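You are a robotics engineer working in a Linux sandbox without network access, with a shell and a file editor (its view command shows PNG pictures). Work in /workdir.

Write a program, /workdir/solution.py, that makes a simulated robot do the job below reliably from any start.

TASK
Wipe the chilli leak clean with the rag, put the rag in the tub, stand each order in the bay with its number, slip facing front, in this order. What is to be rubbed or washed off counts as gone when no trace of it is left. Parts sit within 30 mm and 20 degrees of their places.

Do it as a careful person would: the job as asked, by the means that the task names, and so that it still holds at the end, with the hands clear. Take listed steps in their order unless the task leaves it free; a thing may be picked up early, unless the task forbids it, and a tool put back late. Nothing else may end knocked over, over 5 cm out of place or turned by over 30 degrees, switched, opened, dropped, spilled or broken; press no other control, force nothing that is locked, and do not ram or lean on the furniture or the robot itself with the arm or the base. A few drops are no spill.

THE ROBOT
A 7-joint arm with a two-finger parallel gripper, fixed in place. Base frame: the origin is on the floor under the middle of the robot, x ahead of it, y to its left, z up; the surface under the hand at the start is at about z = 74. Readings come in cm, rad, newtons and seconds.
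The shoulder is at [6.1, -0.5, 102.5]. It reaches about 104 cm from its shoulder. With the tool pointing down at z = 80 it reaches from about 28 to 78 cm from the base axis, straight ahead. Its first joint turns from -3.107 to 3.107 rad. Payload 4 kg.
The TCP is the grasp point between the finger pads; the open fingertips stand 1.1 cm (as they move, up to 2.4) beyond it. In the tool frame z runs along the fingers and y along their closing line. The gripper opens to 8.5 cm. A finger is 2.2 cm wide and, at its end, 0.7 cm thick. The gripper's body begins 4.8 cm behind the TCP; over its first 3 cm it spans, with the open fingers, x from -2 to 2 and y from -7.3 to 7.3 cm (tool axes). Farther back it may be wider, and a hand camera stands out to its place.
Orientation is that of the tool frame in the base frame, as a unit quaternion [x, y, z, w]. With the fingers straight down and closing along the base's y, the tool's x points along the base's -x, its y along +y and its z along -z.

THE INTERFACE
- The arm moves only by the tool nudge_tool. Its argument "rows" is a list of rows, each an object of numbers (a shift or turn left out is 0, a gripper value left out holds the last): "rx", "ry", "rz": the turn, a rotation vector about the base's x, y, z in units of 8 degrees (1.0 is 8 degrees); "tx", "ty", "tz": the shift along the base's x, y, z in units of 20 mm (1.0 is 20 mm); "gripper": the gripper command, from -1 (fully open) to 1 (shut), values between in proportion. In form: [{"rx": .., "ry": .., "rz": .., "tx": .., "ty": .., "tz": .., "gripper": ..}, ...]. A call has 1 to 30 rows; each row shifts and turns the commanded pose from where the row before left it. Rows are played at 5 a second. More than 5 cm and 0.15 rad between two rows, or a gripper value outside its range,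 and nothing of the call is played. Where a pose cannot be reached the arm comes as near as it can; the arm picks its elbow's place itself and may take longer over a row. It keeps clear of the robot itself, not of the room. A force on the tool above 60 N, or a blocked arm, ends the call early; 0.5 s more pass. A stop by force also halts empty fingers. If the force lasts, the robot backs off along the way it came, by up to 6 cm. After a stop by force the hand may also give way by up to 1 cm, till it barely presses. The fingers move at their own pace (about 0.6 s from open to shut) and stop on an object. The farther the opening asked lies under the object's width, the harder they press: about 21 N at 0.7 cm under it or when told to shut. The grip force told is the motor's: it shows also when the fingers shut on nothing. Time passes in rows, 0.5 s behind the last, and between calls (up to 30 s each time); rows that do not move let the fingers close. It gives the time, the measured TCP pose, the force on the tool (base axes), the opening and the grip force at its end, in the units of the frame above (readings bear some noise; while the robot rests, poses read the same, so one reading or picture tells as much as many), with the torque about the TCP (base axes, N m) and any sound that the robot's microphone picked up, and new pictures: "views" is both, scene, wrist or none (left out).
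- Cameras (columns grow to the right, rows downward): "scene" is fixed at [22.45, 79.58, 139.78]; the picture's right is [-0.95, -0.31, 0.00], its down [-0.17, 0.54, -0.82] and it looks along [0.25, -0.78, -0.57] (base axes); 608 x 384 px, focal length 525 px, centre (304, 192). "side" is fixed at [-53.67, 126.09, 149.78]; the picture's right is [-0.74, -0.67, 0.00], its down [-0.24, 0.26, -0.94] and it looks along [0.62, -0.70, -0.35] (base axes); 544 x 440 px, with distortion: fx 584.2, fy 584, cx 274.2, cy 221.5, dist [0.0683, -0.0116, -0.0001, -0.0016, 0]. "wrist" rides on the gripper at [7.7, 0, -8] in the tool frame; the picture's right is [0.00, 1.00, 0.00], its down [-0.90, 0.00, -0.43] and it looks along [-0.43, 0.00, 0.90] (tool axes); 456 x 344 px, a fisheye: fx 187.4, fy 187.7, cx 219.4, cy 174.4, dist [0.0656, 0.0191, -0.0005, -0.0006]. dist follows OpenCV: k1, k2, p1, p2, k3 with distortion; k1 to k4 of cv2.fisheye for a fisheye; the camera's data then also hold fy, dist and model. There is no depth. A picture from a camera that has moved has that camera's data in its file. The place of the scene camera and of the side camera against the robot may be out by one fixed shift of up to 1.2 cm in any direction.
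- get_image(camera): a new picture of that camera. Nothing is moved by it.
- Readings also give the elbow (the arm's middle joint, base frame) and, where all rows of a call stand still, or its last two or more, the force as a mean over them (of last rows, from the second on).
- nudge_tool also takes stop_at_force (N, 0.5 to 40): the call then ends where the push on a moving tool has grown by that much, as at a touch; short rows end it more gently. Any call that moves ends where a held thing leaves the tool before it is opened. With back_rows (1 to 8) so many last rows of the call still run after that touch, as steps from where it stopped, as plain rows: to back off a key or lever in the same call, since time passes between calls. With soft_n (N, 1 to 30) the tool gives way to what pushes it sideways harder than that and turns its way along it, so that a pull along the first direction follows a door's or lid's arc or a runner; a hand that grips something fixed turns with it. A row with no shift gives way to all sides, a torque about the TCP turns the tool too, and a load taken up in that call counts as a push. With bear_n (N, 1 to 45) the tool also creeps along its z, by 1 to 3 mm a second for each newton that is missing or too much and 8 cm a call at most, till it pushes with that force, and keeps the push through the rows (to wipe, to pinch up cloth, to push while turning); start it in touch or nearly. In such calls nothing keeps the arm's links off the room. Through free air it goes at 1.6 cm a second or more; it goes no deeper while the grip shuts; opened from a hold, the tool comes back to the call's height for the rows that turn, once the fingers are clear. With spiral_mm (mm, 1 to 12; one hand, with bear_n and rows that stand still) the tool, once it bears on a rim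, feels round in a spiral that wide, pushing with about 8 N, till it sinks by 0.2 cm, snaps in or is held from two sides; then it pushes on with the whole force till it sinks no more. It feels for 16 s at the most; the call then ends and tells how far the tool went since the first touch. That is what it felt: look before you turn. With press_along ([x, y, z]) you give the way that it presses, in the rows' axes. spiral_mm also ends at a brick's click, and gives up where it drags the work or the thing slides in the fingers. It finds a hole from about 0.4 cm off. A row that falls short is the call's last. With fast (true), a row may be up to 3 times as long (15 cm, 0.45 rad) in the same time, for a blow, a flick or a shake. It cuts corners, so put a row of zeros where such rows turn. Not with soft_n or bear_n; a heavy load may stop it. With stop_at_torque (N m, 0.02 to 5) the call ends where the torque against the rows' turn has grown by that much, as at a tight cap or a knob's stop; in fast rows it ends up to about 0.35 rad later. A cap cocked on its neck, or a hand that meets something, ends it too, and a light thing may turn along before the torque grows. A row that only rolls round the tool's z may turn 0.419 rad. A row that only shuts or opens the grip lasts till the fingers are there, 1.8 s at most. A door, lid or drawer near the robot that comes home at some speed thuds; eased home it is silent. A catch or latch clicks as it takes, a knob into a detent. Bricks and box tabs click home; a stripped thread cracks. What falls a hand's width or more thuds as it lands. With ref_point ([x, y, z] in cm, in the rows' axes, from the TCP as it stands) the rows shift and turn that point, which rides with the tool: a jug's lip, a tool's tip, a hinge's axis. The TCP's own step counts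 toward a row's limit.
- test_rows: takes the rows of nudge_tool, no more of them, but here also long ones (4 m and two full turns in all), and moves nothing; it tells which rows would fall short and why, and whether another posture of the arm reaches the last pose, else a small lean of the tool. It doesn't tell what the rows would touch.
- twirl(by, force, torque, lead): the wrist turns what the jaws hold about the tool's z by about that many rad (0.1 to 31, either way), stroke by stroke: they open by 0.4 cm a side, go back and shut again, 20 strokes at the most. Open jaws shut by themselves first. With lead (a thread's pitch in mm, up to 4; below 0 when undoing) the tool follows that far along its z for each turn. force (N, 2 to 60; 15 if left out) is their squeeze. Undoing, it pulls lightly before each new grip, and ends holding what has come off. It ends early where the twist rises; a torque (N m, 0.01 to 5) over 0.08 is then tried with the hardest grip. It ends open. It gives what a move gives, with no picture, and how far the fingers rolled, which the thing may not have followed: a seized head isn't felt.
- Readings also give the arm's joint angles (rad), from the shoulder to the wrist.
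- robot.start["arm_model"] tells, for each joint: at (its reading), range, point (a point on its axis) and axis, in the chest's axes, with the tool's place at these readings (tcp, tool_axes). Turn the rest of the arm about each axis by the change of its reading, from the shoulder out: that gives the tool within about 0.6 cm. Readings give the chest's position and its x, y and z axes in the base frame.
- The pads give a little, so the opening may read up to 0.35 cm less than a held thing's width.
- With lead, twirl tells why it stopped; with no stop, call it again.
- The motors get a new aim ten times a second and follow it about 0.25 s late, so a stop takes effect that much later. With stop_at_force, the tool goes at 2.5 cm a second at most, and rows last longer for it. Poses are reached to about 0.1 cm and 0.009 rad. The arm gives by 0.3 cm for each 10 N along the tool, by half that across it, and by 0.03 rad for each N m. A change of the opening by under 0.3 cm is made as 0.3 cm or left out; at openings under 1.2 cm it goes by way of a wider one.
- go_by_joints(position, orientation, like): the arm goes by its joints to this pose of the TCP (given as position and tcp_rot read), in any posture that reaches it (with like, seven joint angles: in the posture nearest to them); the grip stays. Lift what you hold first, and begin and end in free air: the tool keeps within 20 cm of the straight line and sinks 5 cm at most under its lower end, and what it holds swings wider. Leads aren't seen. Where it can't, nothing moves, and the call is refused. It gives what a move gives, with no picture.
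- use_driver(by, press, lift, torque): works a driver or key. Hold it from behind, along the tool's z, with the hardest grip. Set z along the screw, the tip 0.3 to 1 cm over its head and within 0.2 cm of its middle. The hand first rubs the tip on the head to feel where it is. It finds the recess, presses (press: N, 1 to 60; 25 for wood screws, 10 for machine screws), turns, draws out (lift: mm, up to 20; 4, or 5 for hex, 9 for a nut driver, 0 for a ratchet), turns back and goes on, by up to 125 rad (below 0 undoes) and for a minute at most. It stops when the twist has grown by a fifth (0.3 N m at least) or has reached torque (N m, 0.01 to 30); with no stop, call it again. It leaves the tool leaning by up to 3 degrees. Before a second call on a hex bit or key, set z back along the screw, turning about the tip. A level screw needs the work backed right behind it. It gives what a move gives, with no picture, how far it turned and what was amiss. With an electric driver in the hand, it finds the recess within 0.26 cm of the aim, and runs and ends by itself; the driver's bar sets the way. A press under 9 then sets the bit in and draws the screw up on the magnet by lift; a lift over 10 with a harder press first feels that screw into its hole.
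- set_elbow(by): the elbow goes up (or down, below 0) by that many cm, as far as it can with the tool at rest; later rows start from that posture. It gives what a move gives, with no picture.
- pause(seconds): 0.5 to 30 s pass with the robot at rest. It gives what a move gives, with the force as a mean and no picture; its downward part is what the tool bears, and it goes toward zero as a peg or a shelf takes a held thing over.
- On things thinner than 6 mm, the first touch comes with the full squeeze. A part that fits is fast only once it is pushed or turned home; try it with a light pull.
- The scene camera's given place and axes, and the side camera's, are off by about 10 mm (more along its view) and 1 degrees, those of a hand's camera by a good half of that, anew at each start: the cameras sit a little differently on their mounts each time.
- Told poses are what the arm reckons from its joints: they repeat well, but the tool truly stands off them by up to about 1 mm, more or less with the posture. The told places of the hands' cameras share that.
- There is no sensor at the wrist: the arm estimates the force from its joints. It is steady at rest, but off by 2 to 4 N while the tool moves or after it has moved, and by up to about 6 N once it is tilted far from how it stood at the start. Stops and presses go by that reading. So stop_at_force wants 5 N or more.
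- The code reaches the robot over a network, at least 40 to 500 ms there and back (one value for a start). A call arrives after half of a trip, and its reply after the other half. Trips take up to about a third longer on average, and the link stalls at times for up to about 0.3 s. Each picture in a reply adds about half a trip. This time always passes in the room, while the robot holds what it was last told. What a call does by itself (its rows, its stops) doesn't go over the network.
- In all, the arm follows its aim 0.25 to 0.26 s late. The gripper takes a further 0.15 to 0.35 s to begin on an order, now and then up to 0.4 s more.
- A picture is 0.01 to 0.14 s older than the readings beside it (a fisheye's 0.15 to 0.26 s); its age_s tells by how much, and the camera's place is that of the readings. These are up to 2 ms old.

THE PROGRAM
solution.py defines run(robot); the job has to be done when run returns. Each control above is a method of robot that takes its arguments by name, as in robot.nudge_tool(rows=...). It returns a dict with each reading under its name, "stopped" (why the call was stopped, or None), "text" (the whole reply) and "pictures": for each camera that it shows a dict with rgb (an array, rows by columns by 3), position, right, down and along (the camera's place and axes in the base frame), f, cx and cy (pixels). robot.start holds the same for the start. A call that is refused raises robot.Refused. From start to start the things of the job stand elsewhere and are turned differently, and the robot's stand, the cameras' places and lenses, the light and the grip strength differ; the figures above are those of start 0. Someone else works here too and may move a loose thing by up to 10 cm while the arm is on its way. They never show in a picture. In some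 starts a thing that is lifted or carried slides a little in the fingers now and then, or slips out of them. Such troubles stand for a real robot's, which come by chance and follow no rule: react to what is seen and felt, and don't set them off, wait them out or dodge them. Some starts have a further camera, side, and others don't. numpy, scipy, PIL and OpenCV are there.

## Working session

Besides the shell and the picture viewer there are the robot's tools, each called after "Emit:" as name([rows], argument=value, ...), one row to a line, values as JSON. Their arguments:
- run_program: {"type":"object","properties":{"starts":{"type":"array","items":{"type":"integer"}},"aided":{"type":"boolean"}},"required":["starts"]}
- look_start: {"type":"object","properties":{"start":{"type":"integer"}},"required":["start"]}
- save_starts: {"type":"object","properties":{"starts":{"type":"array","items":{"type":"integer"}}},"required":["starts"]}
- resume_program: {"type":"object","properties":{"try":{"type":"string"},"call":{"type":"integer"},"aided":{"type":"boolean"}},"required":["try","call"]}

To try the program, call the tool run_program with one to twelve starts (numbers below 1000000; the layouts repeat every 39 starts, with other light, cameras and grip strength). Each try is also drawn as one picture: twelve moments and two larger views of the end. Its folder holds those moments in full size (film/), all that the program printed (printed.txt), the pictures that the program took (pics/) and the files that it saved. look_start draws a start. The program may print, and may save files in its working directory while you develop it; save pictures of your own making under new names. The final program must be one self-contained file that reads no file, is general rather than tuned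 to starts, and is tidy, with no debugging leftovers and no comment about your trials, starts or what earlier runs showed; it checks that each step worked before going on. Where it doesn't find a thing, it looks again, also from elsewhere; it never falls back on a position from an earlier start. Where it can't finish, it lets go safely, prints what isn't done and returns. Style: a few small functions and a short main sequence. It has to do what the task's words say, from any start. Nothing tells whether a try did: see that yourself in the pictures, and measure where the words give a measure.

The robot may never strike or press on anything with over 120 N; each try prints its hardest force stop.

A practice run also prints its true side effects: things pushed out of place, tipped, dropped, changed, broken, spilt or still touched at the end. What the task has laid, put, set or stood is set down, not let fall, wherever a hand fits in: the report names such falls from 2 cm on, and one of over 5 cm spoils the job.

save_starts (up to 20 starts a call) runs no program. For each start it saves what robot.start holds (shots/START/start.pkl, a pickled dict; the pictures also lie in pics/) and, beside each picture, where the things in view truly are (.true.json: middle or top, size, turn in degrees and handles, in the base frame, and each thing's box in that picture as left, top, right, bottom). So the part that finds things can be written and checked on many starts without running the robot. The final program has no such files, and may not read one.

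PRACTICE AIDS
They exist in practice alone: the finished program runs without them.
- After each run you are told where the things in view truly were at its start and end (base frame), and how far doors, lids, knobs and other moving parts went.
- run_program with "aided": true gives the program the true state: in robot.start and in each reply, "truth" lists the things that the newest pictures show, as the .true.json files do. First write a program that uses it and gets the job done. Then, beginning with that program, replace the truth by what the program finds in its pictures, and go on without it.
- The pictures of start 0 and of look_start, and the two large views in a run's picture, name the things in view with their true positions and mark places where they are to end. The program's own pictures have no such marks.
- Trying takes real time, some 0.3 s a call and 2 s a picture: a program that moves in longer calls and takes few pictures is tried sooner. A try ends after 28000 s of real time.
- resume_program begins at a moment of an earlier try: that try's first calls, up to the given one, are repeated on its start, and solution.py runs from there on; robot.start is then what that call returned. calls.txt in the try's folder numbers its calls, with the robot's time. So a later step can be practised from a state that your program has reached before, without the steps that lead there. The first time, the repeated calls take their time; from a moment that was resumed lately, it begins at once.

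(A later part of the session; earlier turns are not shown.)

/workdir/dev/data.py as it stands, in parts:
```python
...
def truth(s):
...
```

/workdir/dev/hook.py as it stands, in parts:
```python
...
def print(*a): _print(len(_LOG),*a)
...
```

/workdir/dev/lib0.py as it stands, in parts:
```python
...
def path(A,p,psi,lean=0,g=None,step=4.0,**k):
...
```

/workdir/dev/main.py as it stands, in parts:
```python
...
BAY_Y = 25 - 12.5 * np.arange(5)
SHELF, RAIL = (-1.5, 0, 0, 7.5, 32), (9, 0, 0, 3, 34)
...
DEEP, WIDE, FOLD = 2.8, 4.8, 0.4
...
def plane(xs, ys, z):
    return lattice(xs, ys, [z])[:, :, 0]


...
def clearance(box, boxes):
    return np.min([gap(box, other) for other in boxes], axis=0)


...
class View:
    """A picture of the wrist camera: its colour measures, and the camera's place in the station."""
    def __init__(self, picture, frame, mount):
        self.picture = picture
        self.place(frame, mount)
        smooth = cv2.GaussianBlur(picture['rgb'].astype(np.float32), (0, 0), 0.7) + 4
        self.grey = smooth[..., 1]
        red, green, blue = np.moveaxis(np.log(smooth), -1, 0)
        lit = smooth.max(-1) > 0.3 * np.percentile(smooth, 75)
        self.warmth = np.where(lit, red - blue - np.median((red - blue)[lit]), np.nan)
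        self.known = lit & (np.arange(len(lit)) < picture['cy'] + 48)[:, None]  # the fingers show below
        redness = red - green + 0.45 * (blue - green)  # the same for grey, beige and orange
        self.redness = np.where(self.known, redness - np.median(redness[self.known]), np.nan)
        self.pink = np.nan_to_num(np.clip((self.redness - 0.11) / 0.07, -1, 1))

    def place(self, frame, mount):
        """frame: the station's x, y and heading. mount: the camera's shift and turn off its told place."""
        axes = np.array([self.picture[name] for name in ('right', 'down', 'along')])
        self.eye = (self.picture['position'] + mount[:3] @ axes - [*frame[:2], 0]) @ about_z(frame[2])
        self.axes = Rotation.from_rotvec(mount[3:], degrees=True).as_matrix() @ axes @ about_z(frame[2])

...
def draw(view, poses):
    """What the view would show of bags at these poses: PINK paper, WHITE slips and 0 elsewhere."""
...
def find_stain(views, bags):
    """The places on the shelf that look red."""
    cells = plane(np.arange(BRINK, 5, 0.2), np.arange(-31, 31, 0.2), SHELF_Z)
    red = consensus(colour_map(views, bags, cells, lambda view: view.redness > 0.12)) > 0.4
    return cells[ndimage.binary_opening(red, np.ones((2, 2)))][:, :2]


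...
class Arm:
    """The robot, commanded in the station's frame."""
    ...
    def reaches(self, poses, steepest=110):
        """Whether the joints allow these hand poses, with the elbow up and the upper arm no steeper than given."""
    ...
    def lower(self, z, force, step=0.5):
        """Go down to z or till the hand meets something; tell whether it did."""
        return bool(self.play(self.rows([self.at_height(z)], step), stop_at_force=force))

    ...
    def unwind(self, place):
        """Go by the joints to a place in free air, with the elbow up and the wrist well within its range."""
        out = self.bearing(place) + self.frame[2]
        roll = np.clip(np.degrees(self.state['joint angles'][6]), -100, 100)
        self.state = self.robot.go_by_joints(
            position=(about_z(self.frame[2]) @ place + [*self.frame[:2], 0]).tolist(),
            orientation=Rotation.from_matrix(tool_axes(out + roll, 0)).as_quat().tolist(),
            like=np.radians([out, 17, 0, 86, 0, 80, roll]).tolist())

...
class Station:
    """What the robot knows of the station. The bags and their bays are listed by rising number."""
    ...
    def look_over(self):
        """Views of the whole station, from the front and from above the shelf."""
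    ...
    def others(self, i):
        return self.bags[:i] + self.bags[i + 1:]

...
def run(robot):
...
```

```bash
                arm.frame = np.array(frame)
                return
            if bearing is not None:
                arm.unwind(about_z(bearing) @ [38, 0, 114] + [SHOULDER[0], 0, 0])
        raise Upset('the station was not found')

    def look_over(self):
        """Views of the whole station, from the front and from above the shelf."""
        arm = self.arm
        arm.travel(arm.at_height(max(arm.pose[2], EYE_Z - 4)))
        arm.unwind(np.array([-14, 0, EYE_Z]))
        side = np.sign(arm.pose[3]) or 1
        views = [arm.look()]
        views += [arm.look_at([-8, side * y, 82], np.array([-24, side * y, EYE_Z])) for y in (-18, 0, 18)]
        views += [arm.look_at([-6, side * y, 80], np.array([0, side * y, EYE_Z])) for y in (26, 9, -9, -26)]
        return views

    def survey(self):
        arm = self.arm
        views = self.look_over()
        arm.frame, arm.mount = calibrate(views, arm.frame)
        bags = find_bags(views)
        if len(bags) < len(BAY_Y):
            raise Upset(f'only {len(bags)} bags were seen standing')
        readings = [read_slip(views, bag) for bag in bags]
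        for i, bag in enumerate(bags):
            if not readings[i].any():
                eye = np.minimum(on_bag(bag, np.array([-12, 2, 0])), 8 * np.array([1, 5, 0])) + [0, 0, EYE_Z]
                readings[i] = read_slip([arm.look_at(on_bag(bag, NUMBER[0]), eye)], bag)
        self.bags = [bags[i] for i in optimize.linear_sum_assignment(np.transpose(readings), maximize=True)[1]]
        self.bays = read_bays(views) if self.bays is None else self.bays
        self.rag, self.tub, self.stain = find_rag(views, bags), find_tub(views, bags), find_stain(views, bags)
        if self.rag is None or self.tub is None:
            raise Upset('the rag or the tub was not seen')

    def others(self, i):
        return self.bags[:i] + self.bags[i + 1:]

    def check(self, view):
        """Make sure that the bags in this view stand where they are thought to."""
        for i, bag in enumerate(self.bags):
            score, pixels = agreement([view], bag, self.others(i))
            if pixels > 800 and score < 0.3:
                raise Upset(f'order {FIRST_NUMBER + i} is not where it was')

    def refit(self, i, view):
        """Check a bag closely against the view from above it."""
        self.check(view)
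        off = fit_bag([view], self.bags[i], self.others(i))[0] - self.bags[i]
        if np.hypot(*off[:2]) > 1.2 or abs(off[2]) > 10:
            raise Upset(f'order {FIRST_NUMBER + i} has shifted')

    def goal(self, i):
        return np.array([0, self.bays[i], 0])

    def in_bay(self, i):
        off = self.bags[i] - self.goal(i)
        return np.hypot(*off[:2]) < 1.5 and abs(wrap(off[2])) < 10

    def rag_in_tub(self):
        return gap((*self.rag[:3], 0, 0), self.tub) < -3.5


# ---------------------------------------------------------------- moving bags

def choose_grip(arm, start, goal):
    """Hand poses that take a bag by its fold at start and stand it at goal; None if one grip cannot."""
    for lean in (0, 10, 20, 30):
        grips = [np.array([arm.hand(x, y, ground(x) + GRIP_HEIGHT, yaw + side, lean) for x, y, yaw in (start, goal)])
                 for side in (90, -90)]
        for ends in sorted(grips, key=lambda ends: abs(ends[:, 3] - arm.bearing(ends)).max()):
            if arm.reaches(ends).all() and arm.reaches(np.column_stack([ends[:, :2], [HOVER_Z] * 2, ends[:, 3:]])).all():
                return ends


def cheapest_path(cost, start, goal):
    """Cells of the cheapest way through a grid; along the last axis it only goes forward."""
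    index = np.arange(cost.size).reshape(cost.shape)
    padded = np.pad(index, 1, constant_values=-1)
    links = []
    for shift in itertools.product((-1, 0, 1), (-1, 0, 1), (0, 1)):
        beside = np.roll(padded, np.negative(shift), (0, 1, 2))[1:-1, 1:-1, 1:-1]
        a, b = index[beside >= 0], beside[beside >= 0]
        links.append((np.linalg.norm(shift) * (cost.flat[a] + cost.flat[b]), a, b))
    weights, a, b = map(np.concatenate, zip(*links))
    before = sparse.csgraph.dijkstra(sparse.csr_matrix((weights, (a, b))), indices=index[start], return_predecessors=True)[1]
    path = [index[goal]]
    while path[-1] != index[start]:
        path.append(before[path[-1]])
    return np.unravel_index(path[::-1], cost.shape)


def plan_carry(station, i, take, leave):
    """Hand poses that carry a bag round the others, low and over level ground wherever that can be."""
    xs, ys = np.arange(FRONT + 3.5, 4), np.arange(-SIDE + 4, SIDE - 3)
    yaws = np.linspace(take[3], leave[3], 2 + int(abs(leave[3] - take[3]) / 7))
    hands = lattice(xs, ys, yaws)[..., [0, 1, 0, 2, 0]]
    box = (hands[..., 0], hands[..., 1], hands[..., 3] + 90, DEEP, WIDE)
    room = clearance(box, [RAIL, *map(footprint, station.others(i))])
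    over_table = clearance(box, [SHELF, station.tub, station.rag])
    over_shelf = (hands[..., 0] > BRINK + 3) & (abs(hands[..., 1]) < SHELF[4] - 3)
    hands[..., 2] = np.interp(over_table, [0.5, 3], [SHELF_Z, TABLE_Z]) + GRIP_HEIGHT + CARRY_GAP
    hands[..., 4] = take[4]
    cost = 1 + 2 * ((over_table < 0.5) & ~over_shelf) + 2 * (2.5 - room).clip(0) ** 3 + 1e4 * ~station.arm.reaches(hands)
    start, goal = ((abs(xs - end[0]).argmin(), abs(ys - end[1]).argmin(), k) for end, k in ((take, 0), (leave, -1)))
    cells = cheapest_path(cost, start, goal)
    if room[cells].min() < min(0.5, room[start] - 0.2, room[goal] - 0.2):
        return None
    path = ndimage.gaussian_filter1d(hands[cells], 1, axis=0, mode='nearest')
    path[:, 2] = np.maximum(path[:, 2], hands[cells][:, 2])
    return [np.r_[take[:2], path[0, 2], take[3:]], *path[2:-2:2], np.r_[leave[:2], path[-1, 2], leave[3:]]]


def carry_bag(station, i, goal):
    """Take a bag by its fold and stand it at the goal. False if it cannot be brought there as things stand."""
    arm = station.arm
    ends = choose_grip(arm, station.bags[i], goal)
    path = None if ends is None else plan_carry(station, i, *ends)
    if path is None:
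        return False
    take, leave = ends
    arm.grip(AJAR)
    arm.travel(np.r_[take[:2], HOVER_Z, take[3:]])
    station.refit(i, arm.look())
    if arm.lower(take[2], force=8):
        raise Upset(f'the fingers met something above order {FIRST_NUMBER + i}')
    arm.grip(SHUT)
    if not arm.holding or arm.state['grip_width'] > 1.5:
        raise Upset(f'order {FIRST_NUMBER + i} was not gripped by its fold')
    arm.move(path[0], step=1)
    arm.move(*path[1:], step=3)
    if not arm.holding:
        raise Upset(f'order {FIRST_NUMBER + i} slipped')
    arm.lower(leave[2] - 0.4, force=5, step=0.3)
    arm.grip(AJAR)
    arm.move(arm.at_height(HOVER_Z), step=2)
    station.bags[i] = np.array(goal, float)
    station.refit(i, arm.look())
    return True


def park_bag(station, i, keep_free=()):
    """Stand a bag on a free spot of the table, from which one grip can bring it to its bay."""
    arm = station.arm
    spots = lattice(np.arange(-25, -14), np.arange(-SIDE + 6, SIDE - 5.5, 0.5), (90, -90, 0, 180)).reshape(-1, 3)
    room = clearance(footprint(spots), [SHELF, station.tub, station.rag, *keep_free, *map(footprint, station.others(i))])
    turn = abs(wrap(spots[:, 2] - station.bags[i][2])) + abs(spots[:, 2])
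    cost = 10 * (2.5 - room).clip(0) + abs(spots[:, 0] + 20) + 0.3 * abs(spots[:, 1] - station.tub[1]) + 6 * (spots[:, 2] % 180 == 0) + turn / 90
    spots = (spots[k] for k in np.argsort(cost) if room[k] > 1.2)
    handy = (spot for spot in spots if all(choose_grip(arm, spot, end) is not None for end in (station.bags[i], station.goal(i))))
    if not any(carry_bag(station, i, spot) for spot in itertools.islice(handy, 0, 100, 10)):
        raise Upset(f'there is no room to stand order {FIRST_NUMBER + i} aside')


# ---------------------------------------------------------------- the rag

def hand_over(arm, box):
    """The hand above a box's middle, closing across it, with its camera away from the table's middle."""
    return arm.hand(box[0], box[1], RAG_Z, box[2] + 90 * np.sign(box[1] * np.cos(np.radians(box[2])) + 1e-6))


def hand_room(pose, stroke=(0, 0)):
    """The box that the lowered hand needs with the rag, while it goes so far to each side in x and y."""
    x, y, _ = pose[:3] + about_z(pose[3]) @ [2, 0, 0]
    return x, y, pose[3], 8.5 + stroke[1], 7.5 + stroke[0]


def wiping_area(station):
    """The hand above the middle of the stain, and how far the stain reaches to each side of it."""
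    low, high = station.stain.min(0), station.stain.max(0)
    x, y = (low + high) / 2
    return station.arm.hand(x, y, RAG_Z, -90 if y > -3 else 90), (high - low) / 2


def look_at_shelf(station, y):
    """Views down on the shelf round y, past whatever the fingers hold."""
    arm, views = station.arm, []
    side = -1 if arm.pose[3] < 0 else 1
    for x, back in ((-4, 9), (0, 13)):
        arm.travel(arm.hand(x, y - side * back, RAG_Z, side * 90), RAG_Z)
        views.append(arm.look())
    return views


def make_room(station):
    """Stand aside each bag that covers the leak or is in the way of the work with the rag."""
    arm = station.arm
    for _ in range(2 * len(station.bags)):
        needed = [hand_room(hand_over(arm, station.rag)), hand_room(hand_over(arm, station.tub))]
        needed.append(hand_room(*wiping_area(station)) if len(station.stain) else SHELF)
        in_way = [i for i, bag in enumerate(station.bags) if clearance(footprint(bag), needed) < 0]
        if not in_way:
            return
        i = min(in_way, key=lambda i: abs(station.bags[i][1] - needed[-1][1]))
        was = station.bags[i]
        park_bag(station, i, needed)
        if gap(footprint(was), (*needed[-1][:3], 4, 4)) < 0 or not len(station.stain):
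            station.stain = np.vstack([station.stain, find_stain(look_at_shelf(station, was[1]), station.bags)])
    raise Upset('no room could be made for wiping')


def take_rag(station):
    arm = station.arm
    above = hand_over(arm, station.rag)
    arm.grip(OPEN)
    view = arm.look_at([*station.rag[:2], SHELF_Z], np.array([*station.rag[:2], EYE_Z]))
    station.check(view)
    seen = find_rag([view], station.bags)
    if seen is None or np.hypot(*np.subtract(seen[:2], station.rag[:2])) > 2:
        raise Upset('the rag is not where it was')
    arm.travel(above)
    arm.move(arm.at_height(ground(above[0]) + 9))
    arm.lower(ground(above[0]), force=6)
    arm.play([{'gripper': float(g)} for g in np.r_[[OPEN] * 3, np.linspace(OPEN, SHUT, 8), [SHUT] * 3]], bear_n=12)
    arm.move(arm.at_height(arm.pose[2] + 6), step=1)
    arm.move(arm.at_height(RAG_Z), step=3)
    if not arm.holding:
        raise Upset('the rag was not gripped')


def rub(station):
    """Rub the rag to and fro over the stain, line by line."""
    arm = station.arm
    above, reach = wiping_area(station)
    xs = np.linspace(-1, 1, 2 + int(reach[0] / 1.5)) * max(reach[0] - 1.5, 0.5) + above[0]
    ends = above[1] + np.array([1, -1, 1]) * max(reach[1] - 1, 3)
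    arm.travel(above, RAG_Z)
    arm.move(arm.at_height(SHELF_Z + 9), step=3)
    if not arm.lower(SHELF_Z + 2.5, force=6) or not arm.holding:
        raise Upset('the rag did not meet the shelf')
    strokes = [np.r_[x, y, arm.pose[2], above[3:]] for x in np.clip(xs, BRINK + 1.5, 0.8) for y in ends]
    stopped = arm.play([{}] * 3 + arm.rows(strokes + [np.r_[above[:2], strokes[0][2:]]], 1.5), bear_n=10)
    arm.move(arm.at_height(arm.pose[2] + 4), step=1)
    arm.move(arm.at_height(RAG_Z), step=3)
    if stopped or not arm.holding:
        raise Upset(stopped or 'the rag slipped')


# ---------------------------------------------------------------- the job

def wipe_leak(station):
    make_room(station)
    if not len(station.stain):
        return
    take_rag(station)
    for _ in range(5):
        middle = wiping_area(station)[0][1]
        rub(station)
        station.stain = find_stain(look_at_shelf(station, middle), station.bags)
        if not len(station.stain):
            return
    raise Upset('a trace of the leak is left')


def stow_rag(station):
    arm = station.arm
    if not arm.holding:
        if station.rag_in_tub():
            return
        take_rag(station)
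    arm.travel(hand_over(arm, station.tub), RAG_Z)
    arm.move(arm.at_height(TABLE_Z + 11), step=3)
    arm.lower(TABLE_Z + 3.5, force=5)
    arm.grip(OPEN)
    arm.move(arm.at_height(RAG_Z), step=3)
    view = arm.look_at([*station.tub[:2], SHELF_Z], np.array([*station.tub[:2], EYE_Z]))
    station.rag = find_rag([view], station.bags) or station.rag
    if not station.rag_in_tub():
        raise Upset('the rag is not in the tub')


def sort_bags(station):
    for _ in range(4 * len(station.bags)):
        astray = sorted((i for i in range(len(station.bags)) if not station.in_bay(i)), key=lambda i: -ground(station.bags[i][0]))
        if not astray:
            station.survey()
            if all(map(station.in_bay, range(len(station.bags)))):
                return
            continue
        ready = [i for i in astray if clearance(footprint(station.goal(i)), map(footprint, station.others(i))) > 1]
        if not any(carry_bag(station, i, station.goal(i)) for i in ready):
            park_bag(station, (ready or astray)[0])
    raise Upset('the orders do not come to stand in their bays')


def let_go(arm):
    """Set down whatever is held, open the hand and lift it clear."""
    if arm.holding:
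        arm.lower(TABLE_Z + 3.5, force=5)
    arm.grip(AJAR)
    arm.play(arm.rows([arm.at_height(max(arm.pose[2], RAG_Z))], 2))


def attempt(step, station, tries=8):
    """Do a step; after each upset, let go, look the station over and take the step up again."""
    for n in range(tries):
        try:
            if n or not station.bags:
                station.survey()
            return step(station)
        except Upset as upset:
            print(f'{step.__name__}: {upset}')
            let_go(station.arm)
    raise Upset(f'{step.__name__} failed {tries} times')


def run(robot):
    station = Station(Arm(robot))
    to_do = {'wiping the leak': wipe_leak, 'putting the rag in the tub': stow_rag, 'standing the orders in their bays': sort_bags}
    try:
        station.locate()
        for name, step in list(to_do.items()):
            attempt(step, station)
            del to_do[name]
    except (Upset, robot.Refused) as trouble:
        let_go(station.arm)
        print(f'Not done: {", ".join(to_do)} ({trouble})')
E
python3 - <<'E'
s=open('/workdir/dev/main.py').read().replace('@ART@',open('/workdir/dev/art.txt').read()); open('/workdir/dev/main.py','w').write(s)
E
cat > dev/hook.py <<'E'


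# ================= dev hook
import pickle as _pk, traceback as _tb, sys as _sys, time as _time
_LOG=[]; _ST=[]
class _Proxy:
    def __init__(s,r): s.r=r; s.start=r.start; s.Refused=r.Refused
    def __getattr__(s,n):
        f=getattr(s.r,n)
        def g(**k):
            o=f(**k); st=_ST[0] if _ST else None
            fr=_sys._getframe(1); names=[]
            while fr and len(names)<6: names.append(fr.f_code.co_name); fr=fr.f_back
            _LOG.append(dict(call=n,args=k,out=dict(o),by=names,frame=st.arm.frame.copy(),mount=st.arm.mount.copy(),bags=[b.copy() for b in st.bags],rag=st.rag,tub=st.tub,stain=st.stain.copy()))
            return o
        return g
_init=Station.__init__
def _i(self,arm): _init(self,arm); _ST.append(self)
Station.__init__=_i
_print=print
def print(*a): _print(len(_LOG),*a)
_run=run
def run(robot):
    t=_time.process_time()
    try: _run(_Proxy(robot))
    except Exception: _print(_tb.format_exc()[-700:])
    _pk.dump(dict(start=dict(robot.start),log=_LOG),open('log.pkl','wb'))
    _print('calls',len(_LOG),'t',_LOG[-1]['out'].get('time'),'cpu',round(_time.process_time()-t))
E
cat > dev/t9.py <<'E'
import sys,time; sys.path.insert(0,'dev')
from main import *; from data import truth,Rz; import pickle
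np.set_printoptions(precision=1,suppress=True,linewidth=180)
for s in [1,2,3,5,9,11,15,24,30,34,35,38]:
    L=pickle.load(open(f'runs/007_start{s}/log.pkl','rb')); o,h,b=truth(s); t=time.time()
    st=pickle.load(open(f'shots/{s}/start.pkl','rb'))
    Z=np.zeros(3),np.zeros(6)
    sc,fr=rough_frame([View(st['pictures']['wrist'],*Z),View(L[0],*Z)])
    V=[View(p,*Z) for p in L[1:]]
    g,m=calibrate(V,fr)
    T={n:np.array([*(((o+Rz(h)@[p[0],p[1],0])-[g[0],g[1],0])@Rz(g[2]))[:2],p[2]+h-g[2]]) for n,p in b.items()}
    B=find_bags(V); out=[]
    for i,p in enumerate(B):
        n=min(T,key=lambda n:np.linalg.norm(T[n][:2]-p[:2])); e=p-T[n]; r=read_slip(V,p)
        out.append('%d/%s %.1f %.0f a%.2f'%(n,11+r.argmax() if r.any() else '-',np.hypot(*e[:2]),wrap(e[2]),agreement(V,p,B[:i]+B[i+1:])[0]))
    S=find_stain(V,B)
    print(s,'%.2f'%sc,' | '.join(out)); print('   ',read_bays(V),np.array(find_rag(V,B)),np.array(find_tub(V,B)),len(S),*([S.min(0),S.max(0)] if len(S) else []),round(time.time()-t,1))
E
python3 dev/t9.py
```

```text
1 0.33 14/14 0.1 -3 a0.85 | 12/12 0.2 -0 a0.80 | 11/11 0.1 1 a0.72 | 15/15 0.1 -1 a0.61 | 13/13 0.1 -1 a0.62
    [ 25.   12.5   0.  -12.5 -25. ] [-19.5  21.2 180.    6.    6.2] [-19.5 -22.  180.    7.5  11.5] 0 3.3
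2 0.40 14/14 0.2 0 a0.86 | 12/12 0.5 0 a0.83 | 11/11 0.2 1 a0.69 | 15/15 0.2 1 a0.57 | 13/13 0.2 -1 a0.53
    [ 25.   12.5   0.  -12.5 -25. ] [-19.5  21.5  90.    6.    6. ] [-19.5 -22.  180.    7.5  11.5] 88 [-3.6 -2.2] [ 0.6 -1.2] 3.2
3 0.32 14/14 0.1 1 a0.85 | 11/11 0.0 -1 a0.70 | 12/12 0.1 1 a0.74 | 15/15 0.1 1 a0.61 | 13/- 0.2 -2 a0.61
    [ 25.   12.5   0.  -12.5 -25. ] [-19.5  21.   90.    6.    6. ] [-19.5 -22.2 180.    7.5  11.8] 50 [-3.8  3. ] [-2.6  5.2] 3.1
5 0.41 14/14 0.2 1 a0.79 | 12/- 0.0 1 a0.82 | 11/11 0.1 1 a0.59 | 15/15 0.2 0 a0.57 | 13/13 0.1 0 a0.54
    [ 25.   12.5   0.  -12.5 -25. ] [-19.3  21.2  93.4   6.    6.6] [-19.5 -22.  180.    7.5  11.5] 0 3.2
9 0.40 14/14 0.1 1 a0.79 | 12/12 0.4 0 a0.75 | 15/- 0.2 -0 a0.71 | 11/11 0.3 0 a0.66 | 13/13 0.2 -0 a0.53
    [ 25.   12.5   0.  -12.5 -25. ] [-19.2  21.8  90.    5.8   5.8] [-19.5 -21.8 180.    7.5  11.2] 88 [-3.6  3.4] [-1.4  5.2] 3.1
11 0.36 14/14 0.3 1 a0.83 | 12/12 0.5 2 a0.76 | 11/11 0.4 2 a0.62 | 15/15 0.3 2 a0.60
    [ 25.   12.5   0.  -12.5 -25. ] [-19.5  21.   90.    6.    6. ] [-19.5 -21.8 180.    7.5  11.2] 1129 [-6. -2.] [ 4.8 30.8] 3.3
15 0.30 14/14 0.2 -1 a0.84 | 12/12 0.2 -0 a0.84 | 11/11 0.1 3 a0.56 | 15/15 0.3 0 a0.61 | 13/13 0.3 -0 a0.57
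    [ 25.   12.5   0.  -12.5 -25. ] [-19.5  21.5  90.    6.    6. ] [-19.2 -22.    0.    7.8  12. ] 67 [-4.6 -0.6] [-3.2  4.2] 3.4
24 0.34 14/14 0.5 -1 a0.81 | 12/12 0.5 1 a0.70 | 15/15 0.2 0 a0.71 | 13/13 0.2 0 a0.62 | 11/11 0.6 1 a0.59
    [ 25.   12.5   0.  -12.5 -25. ] [-19.5  21.2 180.    6.    6.2] [-19.5 -22.2 180.    7.5  11.8] 55 [-4.6 -1.2] [-3.8  2. ] 3.2
30 0.37 14/14 0.3 -0 a0.84 | 12/12 0.4 1 a0.82 | 11/11 0.4 0 a0.72 | 15/15 0.3 2 a0.58 | 13/- 0.5 -2 a0.59
    [ 25.   12.5   0.  -12.5 -25. ] [-19.5  21.5  90.    6.    6.5] [-19.5 -22.  180.    7.5  12. ] 35 [-3.6  4. ] [-2.4  5.2] 2.8
34 0.37 12/12 0.5 -0 a0.83 | 14/14 0.2 0 a0.80 | 15/15 0.2 2 a0.65 | 11/11 0.3 1 a0.61 | 13/13 0.2 -1 a0.58
    [ 25.   12.5   0.  -12.5 -25. ] [-19.5  21.5  90.    6.    6. ] [-19.5 -21.8 180.    7.5  11.2] 0 3.4
35 0.42 14/14 0.3 2 a0.80 | 15/15 0.3 1 a0.71 | 12/12 0.2 2 a0.71 | 13/13 0.3 1 a0.55 | 11/11 0.1 1 a0.61
    [ 25.   12.5   0.  -12.5 -25. ] [-19.3  21.1  92.9   6.    6.5] [-19.5 -22.2 180.    7.5  11.8] 79 [-4.6 -1.2] [-3.6  2. ] 3.2
38 0.32 12/12 0.1 1 a0.78 | 14/14 0.2 3 a0.79 | 11/11 0.1 1 a0.60 | 15/15 0.2 1 a0.58 | 13/13 0.3 0 a0.56
    [ 25.   12.5   0.  -12.5 -25. ] [-19.7  21.2  93.6   6.    6.1] [-19.5 -22.  180.    7.5  11.5] 26 [-4.6 -0.6] [-4.2  1.2] 3.4
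```

```bash
cd /workdir; cat > dev/t10.py <<'E'
import sys,time; sys.path.insert(0,'dev')
from main import *; import pickle
np.set_printoptions(precision=2,suppress=True,linewidth=180)
C=pickle.load(open('dev/calib.pkl','rb')); D=pickle.load(open('dev/bags.pkl','rb')); ims=[]
for s,g in C.items():
    L=pickle.load(open(f'runs/007_start{s}/log.pkl','rb')); V=[View(p,g[:3],g[3:]) for p in L[1:]]; B=D[s]; I=[];O=[]
    for v in V:
        c=draw(v,B); pat=(draw(v,B[::2])==1)&(c==1); pat=cv2.erode(pat.astype(np.uint8),np.ones((5,5)))>0
        out=(cv2.dilate(c,np.ones((41,41)))>0)&(cv2.dilate(c,np.ones((7,7)))==0)
        I.append(v.redness[pat&v.known]); O.append(v.redness[out&v.known])
    I=np.concatenate(I);O=np.concatenate(O)
    print(s,np.percentile(I,[5,10,20,30,50]),np.percentile(O,[50,90,95,98]))
    if s in (11,5,30):
        for v in (V[2],V[5]):
            im=cv2.applyColorMap(np.clip(np.nan_to_num(v.redness,nan=-.1)*600+60,0,255).astype(np.uint8),cv2.COLORMAP_TURBO); c=draw(v,B)
            im[cv2.Canny(c*100,50,50)>0]=255; ims.append(cv2.resize(im[:230][::-1,::-1],None,fx=1.7,fy=1.7))
cv2.imwrite('dev/a.png',np.vstack([np.hstack(ims[i:i+2]) for i in (0,2,4)]))
E
python3 dev/t10.py
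```

```text
1 [0.07 0.12 0.17 0.19 0.25] [-0.    0.03  0.03  0.04]
2 [0.05 0.1  0.16 0.18 0.24] [-0.    0.02  0.03  0.04]
3 [0.06 0.11 0.15 0.18 0.23] [0.   0.03 0.04 0.05]
5 [0.04 0.09 0.15 0.18 0.23] [0.   0.03 0.04 0.05]
9 [0.07 0.11 0.15 0.18 0.22] [-0.    0.03  0.04  0.05]
11 [0.04 0.09 0.15 0.17 0.23] [-0.    0.03  0.04  0.07]
15 [0.06 0.1  0.15 0.18 0.22] [0.   0.03 0.03 0.04]
24 [0.07 0.11 0.15 0.18 0.22] [-0.    0.02  0.03  0.05]
30 [0.05 0.1  0.15 0.18 0.23] [-0.    0.03  0.03  0.05]
34 [0.05 0.1  0.15 0.18 0.24] [-0.    0.02  0.03  0.04]
35 [0.06 0.1  0.15 0.17 0.22] [0.   0.03 0.04 0.05]
38 [0.05 0.1  0.15 0.18 0.23] [0.   0.03 0.03 0.04]
```

View /workdir/dev/a.png

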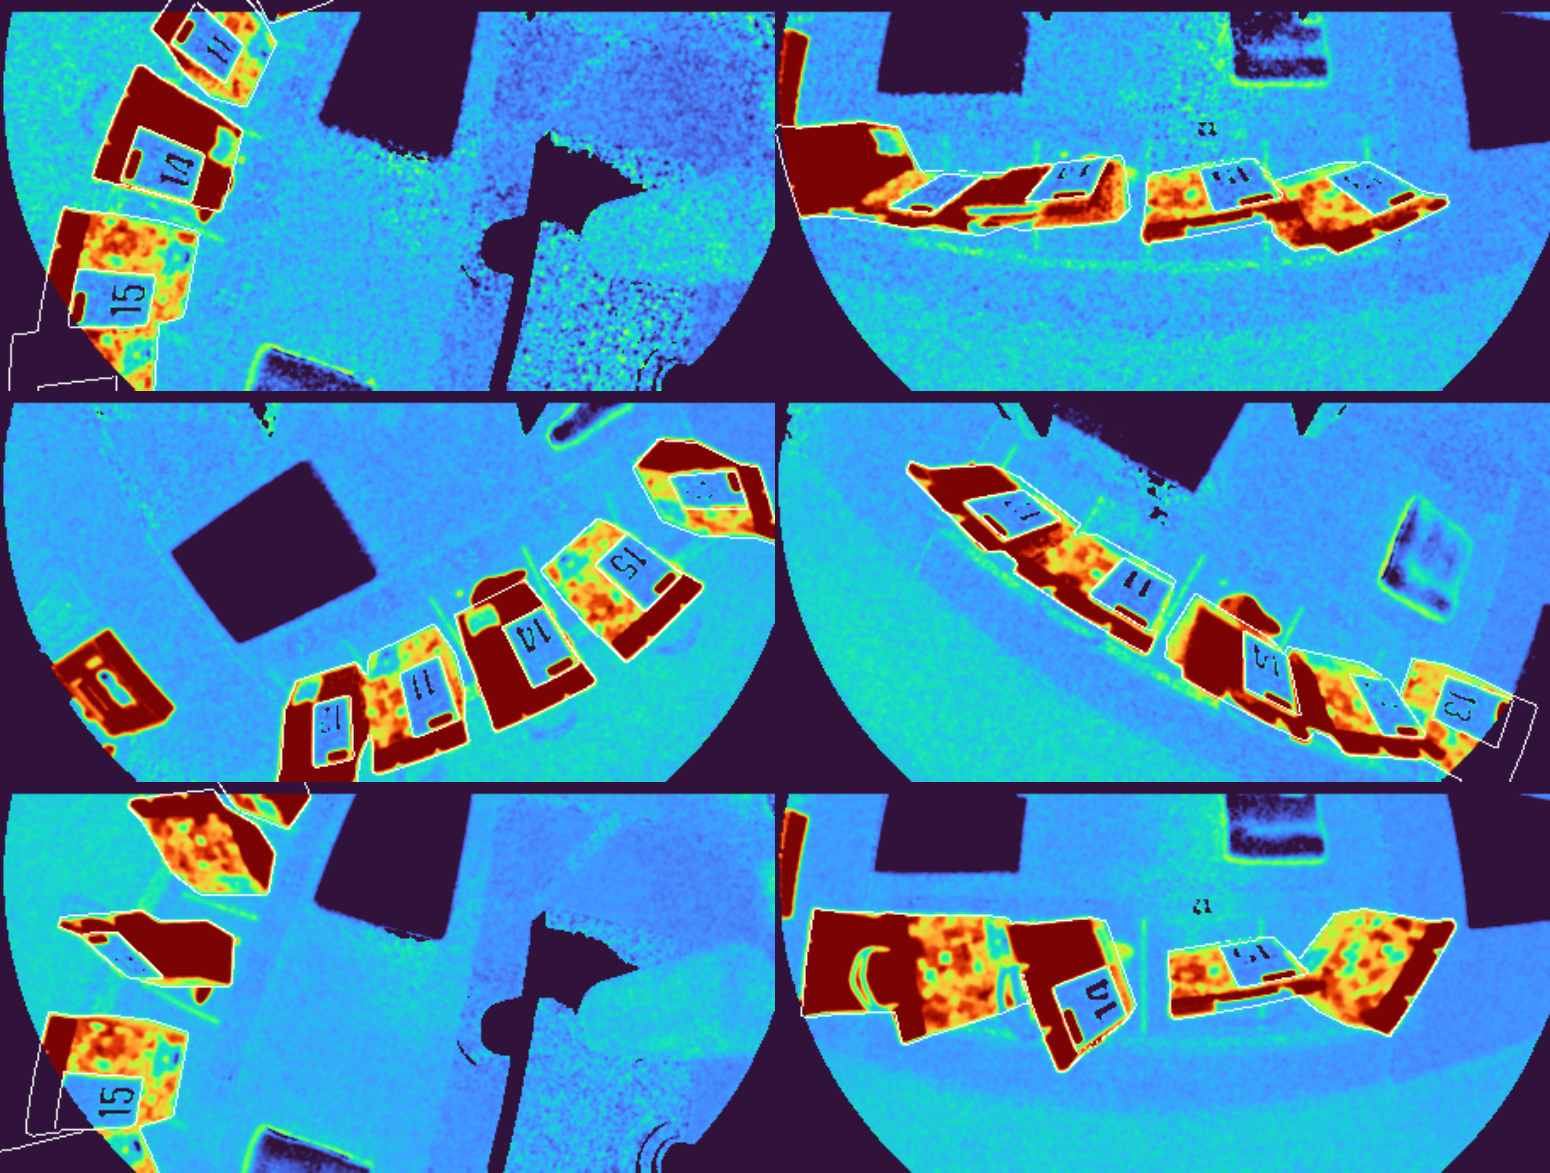

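```bash
cd /workdir; sed -i 's|(self.redness - 0.11) / 0.07|(self.redness - 0.085) / 0.04|; s|lambda view: view.redness > 0.12)|lambda view: (view.redness > 0.1) \& (view.warmth > -0.1))|' dev/main.py; python3 dev/t9.py | cut -c1-150 | grep '|' ; cat dev/main.py dev/hook.py > solution.py
```

```text
1 0.33 14/14 0.1 -2 a0.89 | 12/12 0.2 -0 a0.85 | 11/11 0.0 1 a0.80 | 15/15 0.1 -1 a0.73 | 13/13 0.1 -1 a0.74
2 0.40 14/14 0.2 1 a0.90 | 12/12 0.5 0 a0.87 | 11/11 0.2 0 a0.79 | 15/15 0.2 1 a0.70 | 13/13 0.2 -1 a0.66
3 0.32 14/14 0.1 1 a0.89 | 11/11 0.0 -0 a0.80 | 15/15 0.1 0 a0.74 | 12/12 0.1 1 a0.79 | 13/- 0.3 -1 a0.75
5 0.41 14/14 0.2 1 a0.84 | 12/- 0.0 1 a0.86 | 11/11 0.0 1 a0.70 | 15/15 0.1 0 a0.70 | 13/13 0.2 1 a0.66
9 0.40 12/12 0.3 0 a0.81 | 14/14 0.1 3 a0.83 | 15/- 0.3 0 a0.82 | 11/11 0.2 1 a0.77 | 13/13 0.2 -0 a0.69
11 0.36 14/14 0.3 2 a0.88 | 12/12 0.5 1 a0.82 | 11/11 0.4 1 a0.74 | 15/15 0.3 1 a0.73 | 13/13 0.3 1 a0.64
15 0.30 14/14 0.2 -0 a0.89 | 12/12 0.2 -1 a0.89 | 11/11 0.1 3 a0.70 | 15/15 0.3 0 a0.74 | 13/13 0.3 -0 a0.71
24 0.34 14/14 0.5 -2 a0.85 | 15/15 0.2 1 a0.82 | 13/13 0.2 -0 a0.74 | 12/12 0.5 1 a0.77 | 11/11 0.5 2 a0.71
30 0.37 14/14 0.3 -1 a0.88 | 12/12 0.4 0 a0.86 | 11/11 0.4 -0 a0.81 | 15/15 0.3 1 a0.71 | 13/- 0.4 -0 a0.72
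34 0.37 12/12 0.5 -0 a0.88 | 15/15 0.2 2 a0.76 | 14/14 0.3 1 a0.84 | 11/11 0.3 1 a0.74 | 13/13 0.2 -0 a0.71
35 0.42 14/14 0.3 2 a0.85 | 15/15 0.3 0 a0.83 | 12/12 0.1 2 a0.77 | 13/13 0.4 1 a0.70 | 11/11 0.1 1 a0.73
38 0.32 12/12 0.1 0 a0.83 | 14/14 0.2 2 a0.84 | 11/11 0.1 1 a0.70 | 15/15 0.2 1 a0.72 | 13/13 0.3 0 a0.70
```

Emit:
run_program(starts=[0,5], aided=true)

```text
start 0: the program ran to its end; ended at 27 s after 19 calls; force stops 0; side effects: none; picture: runs/008_start0/film.png
truly, at the start (base frame, cm): rag middle [42.0, 32.1, 75.2], its own corners [[37.5, 38.6, 74.3], [37.0, 37.5, 74.9], [34.8, 37.0, 74.3], [36.2, 38.1, 75.8]], 31% lying open; chilli leak middle [59.4, 11.2, 77.8], turned -90.0 degrees; tub top [41.8, -11.5, 74.4], turned -90.0 degrees; order eleven bag middle [60.9, -4.4, 86.8], turned -86.0 degrees; order twelve bag middle [59.5, -16.6, 86.8], turned -27.0 degrees; order thirteen bag middle [61.8, 32.5, 86.8], turned -89.0 degrees; order fourteen bag middle [59.5, 7.6, 86.8], turned -169.0 degrees; order fifteen bag middle [60.4, 18.1, 86.8], turned -87.0 degrees; tub middle [41.8, -11.5, 75.8], turned -90.0 degrees
truly, at the end (base frame, cm): rag middle [42.0, 32.1, 75.2], its own corners [[37.5, 38.6, 74.3], [37.0, 37.5, 74.9], [34.8, 37.0, 74.3], [36.2, 38.1, 75.8]], 31% lying open; chilli leak middle [59.4, 11.2, 77.8], turned -90.0 degrees; tub top [41.8, -11.5, 74.4], turned -90.0 degrees; order eleven bag middle [60.9, -4.4, 86.8], turned -86.0 degrees; order twelve bag middle [59.5, -16.6, 86.8], turned -27.0 degrees; order thirteen bag middle [61.8, 32.5, 86.8], turned -89.0 degrees; order fourteen bag middle [59.5, 7.6, 86.8], turned -169.0 degrees; order fifteen bag middle [60.4, 18.1, 86.8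], turned -87.0 degrees
^^^^^^^^^^^^^^^^^^^^^^^^^^^^^^^^^^^^^^^^^^^^^^^^^^^^^^^^^^^^^^^^^^^^^^^^^^
  File "solution.py", line 652, in <genexpr>
    if not any(carry_bag(station, i, spot) for spot in itertools.islice(handy, 0, 100, 10)):
                                                       ~~~~~~~~~~~~~~~~^^^^^^^^^^^^^^^^^^^
  File "solution.py", line 651, in <genexpr>
    handy = (spot for spot in spots if all(choose_grip(arm, spot, end) is not None for end in (station.bags[i], station.goal(i))))
                              ^^^^^
  File "solution.py", line 650, in <genexpr>
    spots = (spots[k] for k in np.argsort(cost) if room[k] > 1.2)
             ~~~~~^^^
TypeError: 'generator' object is not subscriptable

calls 19 t None cpu 3

start 5: the program ran to its end; ended at 25 s after 19 calls; force stops 0; side effects: none; picture: runs/008_start5/film.png
truly, at the start (base frame, cm): rag middle [37.0, 27.1, 75.2], its own corners [[32.5, 33.6, 74.3], [32.0, 32.5, 74.9], [29.8, 32.0, 74.3], [31.2, 33.1, 75.8]], 31% lying open; chilli leak middle [54.4, 6.2, 77.8], turned -90.0 degrees; tub top [36.8, -16.5, 74.4], turned -90.0 degrees; order eleven bag middle [56.9, -8.9, 86.8], turned -89.0 degrees; order twelve bag middle [54.6, -21.8, 86.8], turned 38.0 degrees; order thirteen bag middle [56.5, 28.8, 86.8], turned -78.0 degrees; order fourteen bag middle [55.1, 4.0, 86.8], turned -83.0 degrees; order fifteen bag middle [55.4, 16.8, 86.8], turned -81.0 degrees; tub middle [36.8, -16.5, 75.8], turned -90.0 degrees
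truly, at the end (base frame, cm): rag middle [37.0, 27.1, 75.2], its own corners [[32.5, 33.6, 74.3], [32.0, 32.5, 74.9], [29.8, 32.0, 74.3], [31.2, 33.1, 75.8]], 31% lying open; chilli leak middle [54.4, 6.2, 77.8], turned -90.0 degrees; tub top [36.8, -16.5, 74.4], turned -90.0 degrees; order eleven bag middle [56.9, -8.9, 86.8], turned -89.0 degrees; order twelve bag middle [54.6, -21.8, 86.8], turned 38.0 degrees; order thirteen bag middle [56.5, 28.8, 86.8], turned -78.0 degrees; order fourteen bag middle [55.1, 4.0, 86.8], turned -83.0 degrees; order fifteen bag middle [55.4, 16.8, 86.8], turned -81.0 degrees; tub middle [36.8, -16.5, 75.8], turned -90.0 degrees
^^^^^^^^^^^^^^^^^^^^^^^^^^^^^^^^^^^^^^^^^^^^^^^^^^^^^^^^^^^^^^^^^^^^^^^^^^
  File "solution.py", line 652, in <genexpr>
    if not any(carry_bag(station, i, spot) for spot in itertools.islice(handy, 0, 100, 10)):
                                                       ~~~~~~~~~~~~~~~~^^^^^^^^^^^^^^^^^^^
  File "solution.py", line 651, in <genexpr>
    handy = (spot for spot in spots if all(choose_grip(arm, spot, end) is not None for end in (station.bags[i], station.goal(i))))
                              ^^^^^
  File "solution.py", line 650, in <genexpr>
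    spots = (spots[k] for k in np.argsort(cost) if room[k] > 1.2)
             ~~~~~^^^
TypeError: 'generator' object is not subscriptable

calls 19 t None cpu 3
```

```bash
cd /workdir; python3 - <<'E'
s=open('dev/main.py').read()
s=s.replace("""    spots = (spots[k] for k in np.argsort(cost) if room[k] > 1.2)
    handy = (spot for spot in spots if""","""    spots = spots[[k for k in np.argsort(cost) if room[k] > 1.2]]
    handy = (spot for spot in spots if""")
open('dev/main.py','w').write(s)
E
cat > dev/mock.py <<'E'
import sys,time,pickle; sys.path.insert(0,'dev')
import main; from main import *; from data import truth
np.set_printoptions(precision=1,suppress=True,linewidth=200)
class Fake:
    class Refused(Exception): pass
    def __init__(s,n,rng=None):
        s.start=pickle.load(open(f'shots/{n}/start.pkl','rb')); s.p=np.array(s.start['position']); s.R=Rotation.from_quat(s.start['tcp_rot']); s.w=8.5; s.f=0; s.t=0; s.q=s.start['joint angles']
        o,h,b=truth(n); s.frame=np.array([o[0],o[1],h]); s.bags=[np.array(b[k]) for k in range(11,16)]
        s.rag=(-19.3,21.5,0,6,6.2); s.tub=(-19.4,-22,180,7.6,11.5); s.stain=plane(np.arange(-5,2.6),np.arange(-4,6.5),0).reshape(-1,3)[:,:2]
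    def out(s,stopped=None): return dict(position=s.p.copy(),tcp_rot=s.R.as_quat(),grip_width=s.w,finger_force=s.f,stopped=stopped,**{'joint angles':s.q})
    def nudge_tool(s,rows,**o):
        assert 0<len(rows)<=30
        for r in rows:
            d=np.array([r.get(k,0) for k in('tx','ty','tz')])*2; a=np.array([r.get(k,0) for k in('rx','ry','rz')])*8
            assert np.linalg.norm(d)<5 and np.linalg.norm(a)<8.55,(d,a)
            s.p=s.p+d; s.R=Rotation.from_rotvec(a,degrees=True)*s.R; s.t+=max(.2,np.linalg.norm(d)/2.5*('stop_at_force' in o))
            if 'gripper' in r: s.w,s.f=(0.8,20) if r['gripper']>.9 else (4.25*(1-r['gripper']),0)
            if 'stop_at_force' in o and s.f and s.p[2]<82.5: return s.out('force')
        s.t+=.6
        return s.out()
    def go_by_joints(s,position,orientation,like): s.p=np.array(position); s.R=Rotation.from_quat(orientation); s.q=like; return s.out()
F=None; MOVES=[]
def visible(st): return F.stain[clearance((F.stain[:,0],F.stain[:,1],0,0,0),map(footprint,st))>1.5] if len(F.stain) else F.stain
def locate(s): s.arm.frame=F.frame
def survey(s):
    s.look_over(); s.bags=list(s.bags or F.bags); s.bays=BAY_Y; s.rag,s.tub,s.stain=F.rag,F.tub,visible(s.bags)
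Station.locate=locate; Station.survey=survey; Station.check=lambda s,v:None; Station.refit=lambda s,i,v:None
main.find_stain=lambda v,b:visible(b); main.find_rag=lambda v,b:F.rag
def look(a): F.looks+=1
Arm.look=look
_rub=main.rub
def rub(s): _rub(s); F.stain=F.stain[:0]; F.rag=(*F.tub[:3],4,6)
main.rub=rub
_carry=main.carry_bag; _plan=main.plan_carry
def plan(st,i,a,b):
    p=_plan(st,i,a,b)
    if p is None: MOVES.append('X'); return
    p=np.array(p); room=clearance((p[:,0],p[:,1],p[:,3]+90,DEEP,WIDE),[RAIL,*map(footprint,st.others(i))]); F.paths.append((p,list(st.bags),i))
    MOVES.append('%d>(%.0f,%.1f) %.0f>%.0f l%.0f r%.1f%s'%(11+i,*b[:2],a[3],b[3],a[4],room.min(),'' if st.arm.reaches(p).all() else ' !!')); return list(p)
main.plan_carry=plan
def go(n,edit=None):
    global F
    F=Fake(n); F.looks=0; F.paths=[]; MOVES.clear()
    if edit: edit(F)
    main.run(F); return F
if __name__=='__main__':
    for n in map(int,sys.argv[1:]) if sys.argv[1:] else range(39):
        t=time.time(); go(n); print(n,len(MOVES),'t%.0f'%F.t,'|'.join(MOVES) if sys.argv[1:] or len(MOVES)!=8 or '!!' in ''.join(MOVES) else min(m.split(' r')[1] for m in MOVES),F.looks,round(time.time()-t))
E
python3 dev/mock.py 0 5 9; python3 dev/mock.py
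```

```text
0 8 t282 14>(-20,-5.0) 11>0 l0 r2.2|15>(-20,3.5) -87>-0 l0 r2.9|11>(-20,10.5) -86>0 l0 r1.4|13>(0,0.0) 91>90 l0 r2.3|12>(0,12.5) -27>-90 l0 r2.0|11>(0,25.0) 0>-90 l0 r1.4|14>(0,-12.5) 0>90 l0 r2.4|15>(0,-25.0) -0>-90 l0 r2.1 38 1
5 8 t280 14>(-20,-5.0) -83>0 l0 r2.5|15>(-20,3.5) -81>0 l0 r1.9|11>(-20,10.5) -89>-0 l0 r1.4|12>(0,12.5) 38>-90 l0 r1.2|13>(0,0.0) 102>90 l0 r1.2|11>(0,25.0) -0>-90 l0 r1.4|14>(0,-12.5) 0>-90 l0 r2.5|15>(0,-25.0) 0>-90 l0 r2.1 38 1
9 8 t277 14>(-20,-5.0) -85>0 l0 r3.0|15>(-20,3.5) 87>0 l0 r2.1|11>(-20,10.5) -0>180 l0 r1.4|12>(0,12.5) 11>90 l0 r2.5|13>(0,0.0) 15>-90 l0 r1.7|11>(0,25.0) 0>90 l10 r1.4|14>(0,-12.5) 0>-90 l0 r2.5|15>(0,-25.0) 0>-90 l0 r2.1 38 1
0 8 t282 1.4 38 1
wipe_leak: there is no room to stand order 11 aside
wipe_leak: there is no room to stand order 11 aside
wipe_leak: there is no room to stand order 11 aside
wipe_leak: there is no room to stand order 11 aside
wipe_leak: there is no room to stand order 11 aside
wipe_leak: there is no room to stand order 11 aside
wipe_leak: there is no room to stand order 11 aside
wipe_leak: there is no room to stand order 11 aside
Not done: wiping the leak, putting the rag in the tub, standing the orders in their bays (wipe_leak failed 8 times)
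1 2 t208 14>(-20,-3.0) -18>90 l0 r0.5|15>(-20,8.5) 91>90 l0 r1.9 70 1
2 8 t280 0.6 40 1
wipe_leak: there is no room to stand order 15 aside
wipe_leak: there is no room to stand order 15 aside
wipe_leak: there is no room to stand order 15 aside
wipe_leak: there is no room to stand order 15 aside
wipe_leak: there is no room to stand order 15 aside
wipe_leak: there is no room to stand order 15 aside
wipe_leak: there is no room to stand order 15 aside
wipe_leak: there is no room to stand order 15 aside
Not done: wiping the leak, putting the rag in the tub, standing the orders in their bays (wipe_leak failed 8 times)
3 2 t209 14>(-20,-5.0) 58>0 l0 r1.9|11>(-20,5.5) -26>-0 l0 r2.4 70 0
4 8 t277 14>(-20,-5.0) 81>-0 l0 r1.7|15>(-20,3.5) -83>-0 l0 r2.5|11>(-20,10.5) 90>-0 l0 r1.4|12>(0,12.5) -38>90 l0 r0.6|13>(0,0.0) 89>90 l20 r1.8|11>(0,25.0) -0>90 l30 r1.4 !!|14>(0,-12.5) -0>90 l0 r2.4|15>(0,-25.0) -0>-90 l0 r2.1 38 1
5 8 t280 1.2 38 1
6 8 t277 1.4 38 1
7 8 t275 1.4 38 1
wipe_leak: there is no room to stand order 15 aside
wipe_leak: there is no room to stand order 15 aside
wipe_leak: there is no room to stand order 15 aside
wipe_leak: there is no room to stand order 15 aside
wipe_leak: there is no room to stand order 15 aside
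wipe_leak: there is no room to stand order 15 aside
wipe_leak: there is no room to stand order 15 aside
wipe_leak: there is no room to stand order 15 aside
Not done: wiping the leak, putting the rag in the tub, standing the orders in their bays (wipe_leak failed 8 times)
8 2 t207 14>(-20,-5.0) -36>0 l0 r1.7|11>(-20,5.5) 93>-0 l0 r1.7 70 0
9 8 t277 1.4 38 1
10 8 t282 1.4 38 1
11 8 t278 1.4 38 1
12 8 t274 1.4 38 1
wipe_leak: there is no room to stand order 15 aside
wipe_leak: there is no room to stand order 15 aside
wipe_leak: there is no room to stand order 15 aside
wipe_leak: there is no room to stand order 15 aside
wipe_leak: there is no room to stand order 15 aside
wipe_leak: there is no room to stand order 15 aside
wipe_leak: there is no room to stand order 15 aside
wipe_leak: there is no room to stand order 15 aside
Not done: wiping the leak, putting the rag in the tub, standing the orders in their bays (wipe_leak failed 8 times)
13 2 t213 14>(-20,-5.0) -93>0 l0 r2.0|11>(-20,5.5) -86>-90 l10 r1.7 70 1
14 8 t275 1.4 38 1
15 8 t274 0.5 38 1
16 8 t276 1.4 38 1
17 8 t281 1.4 38 1
18 8 t271 0.8 38 1
19 8 t280 1.4 38 1
20 8 t279 0.7 38 1
21 8 t273 1.4 38 1
22 8 t280 1.4 38 1
23 8 t274 14>(-20,-5.0) -86>-0 l0 r2.5|15>(-20,3.5) -86>-0 l0 r2.2|11>(-20,10.5) -10>-0 l0 r0.8|12>(0,12.5) 13>90 l0 r2.3|13>(0,0.0) 4>90 l10 r1.1|11>(0,25.0) -0>90 l30 r1.4 !!|14>(0,-12.5) -0>-90 l0 r2.5|15>(0,-25.0) -0>-90 l0 r2.1 38 1
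wipe_leak: there is no room to stand order 15 aside
wipe_leak: there is no room to stand order 15 aside
wipe_leak: there is no room to stand order 15 aside
wipe_leak: there is no room to stand order 15 aside
wipe_leak: there is no room to stand order 15 aside
wipe_leak: there is no room to stand order 15 aside
wipe_leak: there is no room to stand order 15 aside
wipe_leak: there is no room to stand order 15 aside
Not done: wiping the leak, putting the rag in the tub, standing the orders in their bays (wipe_leak failed 8 times)
24 2 t214 14>(-20,-5.0) -89>0 l0 r2.8|11>(-20,5.5) -84>-90 l10 r1.9 70 1
25 8 t279 0.7 38 1
26 8 t282 0.6 38 1
27 8 t277 1.4 38 1
28 8 t272 1.0 38 1
29 8 t276 1.4 38 1
30 8 t271 0.8 38 1
31 8 t272 1.4 38 1
32 8 t281 1.4 38 1
33 8 t279 0.9 38 1
34 8 t276 0.9 38 1
35 8 t276 1.4 38 1
36 8 t285 1.4 38 1
37 8 t281 1.3 38 1
wipe_leak: there is no room to stand order 11 aside
wipe_leak: there is no room to stand order 11 aside
wipe_leak: there is no room to stand order 11 aside
wipe_leak: there is no room to stand order 11 aside
wipe_leak: there is no room to stand order 11 aside
wipe_leak: there is no room to stand order 11 aside
wipe_leak: there is no room to stand order 11 aside
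wipe_leak: there is no room to stand order 11 aside
Not done: wiping the leak, putting the rag in the tub, standing the orders in their bays (wipe_leak failed 8 times)
38 1 t187 14>(-20,-5.0) 87>-0 l0 r1.9 68 6
```

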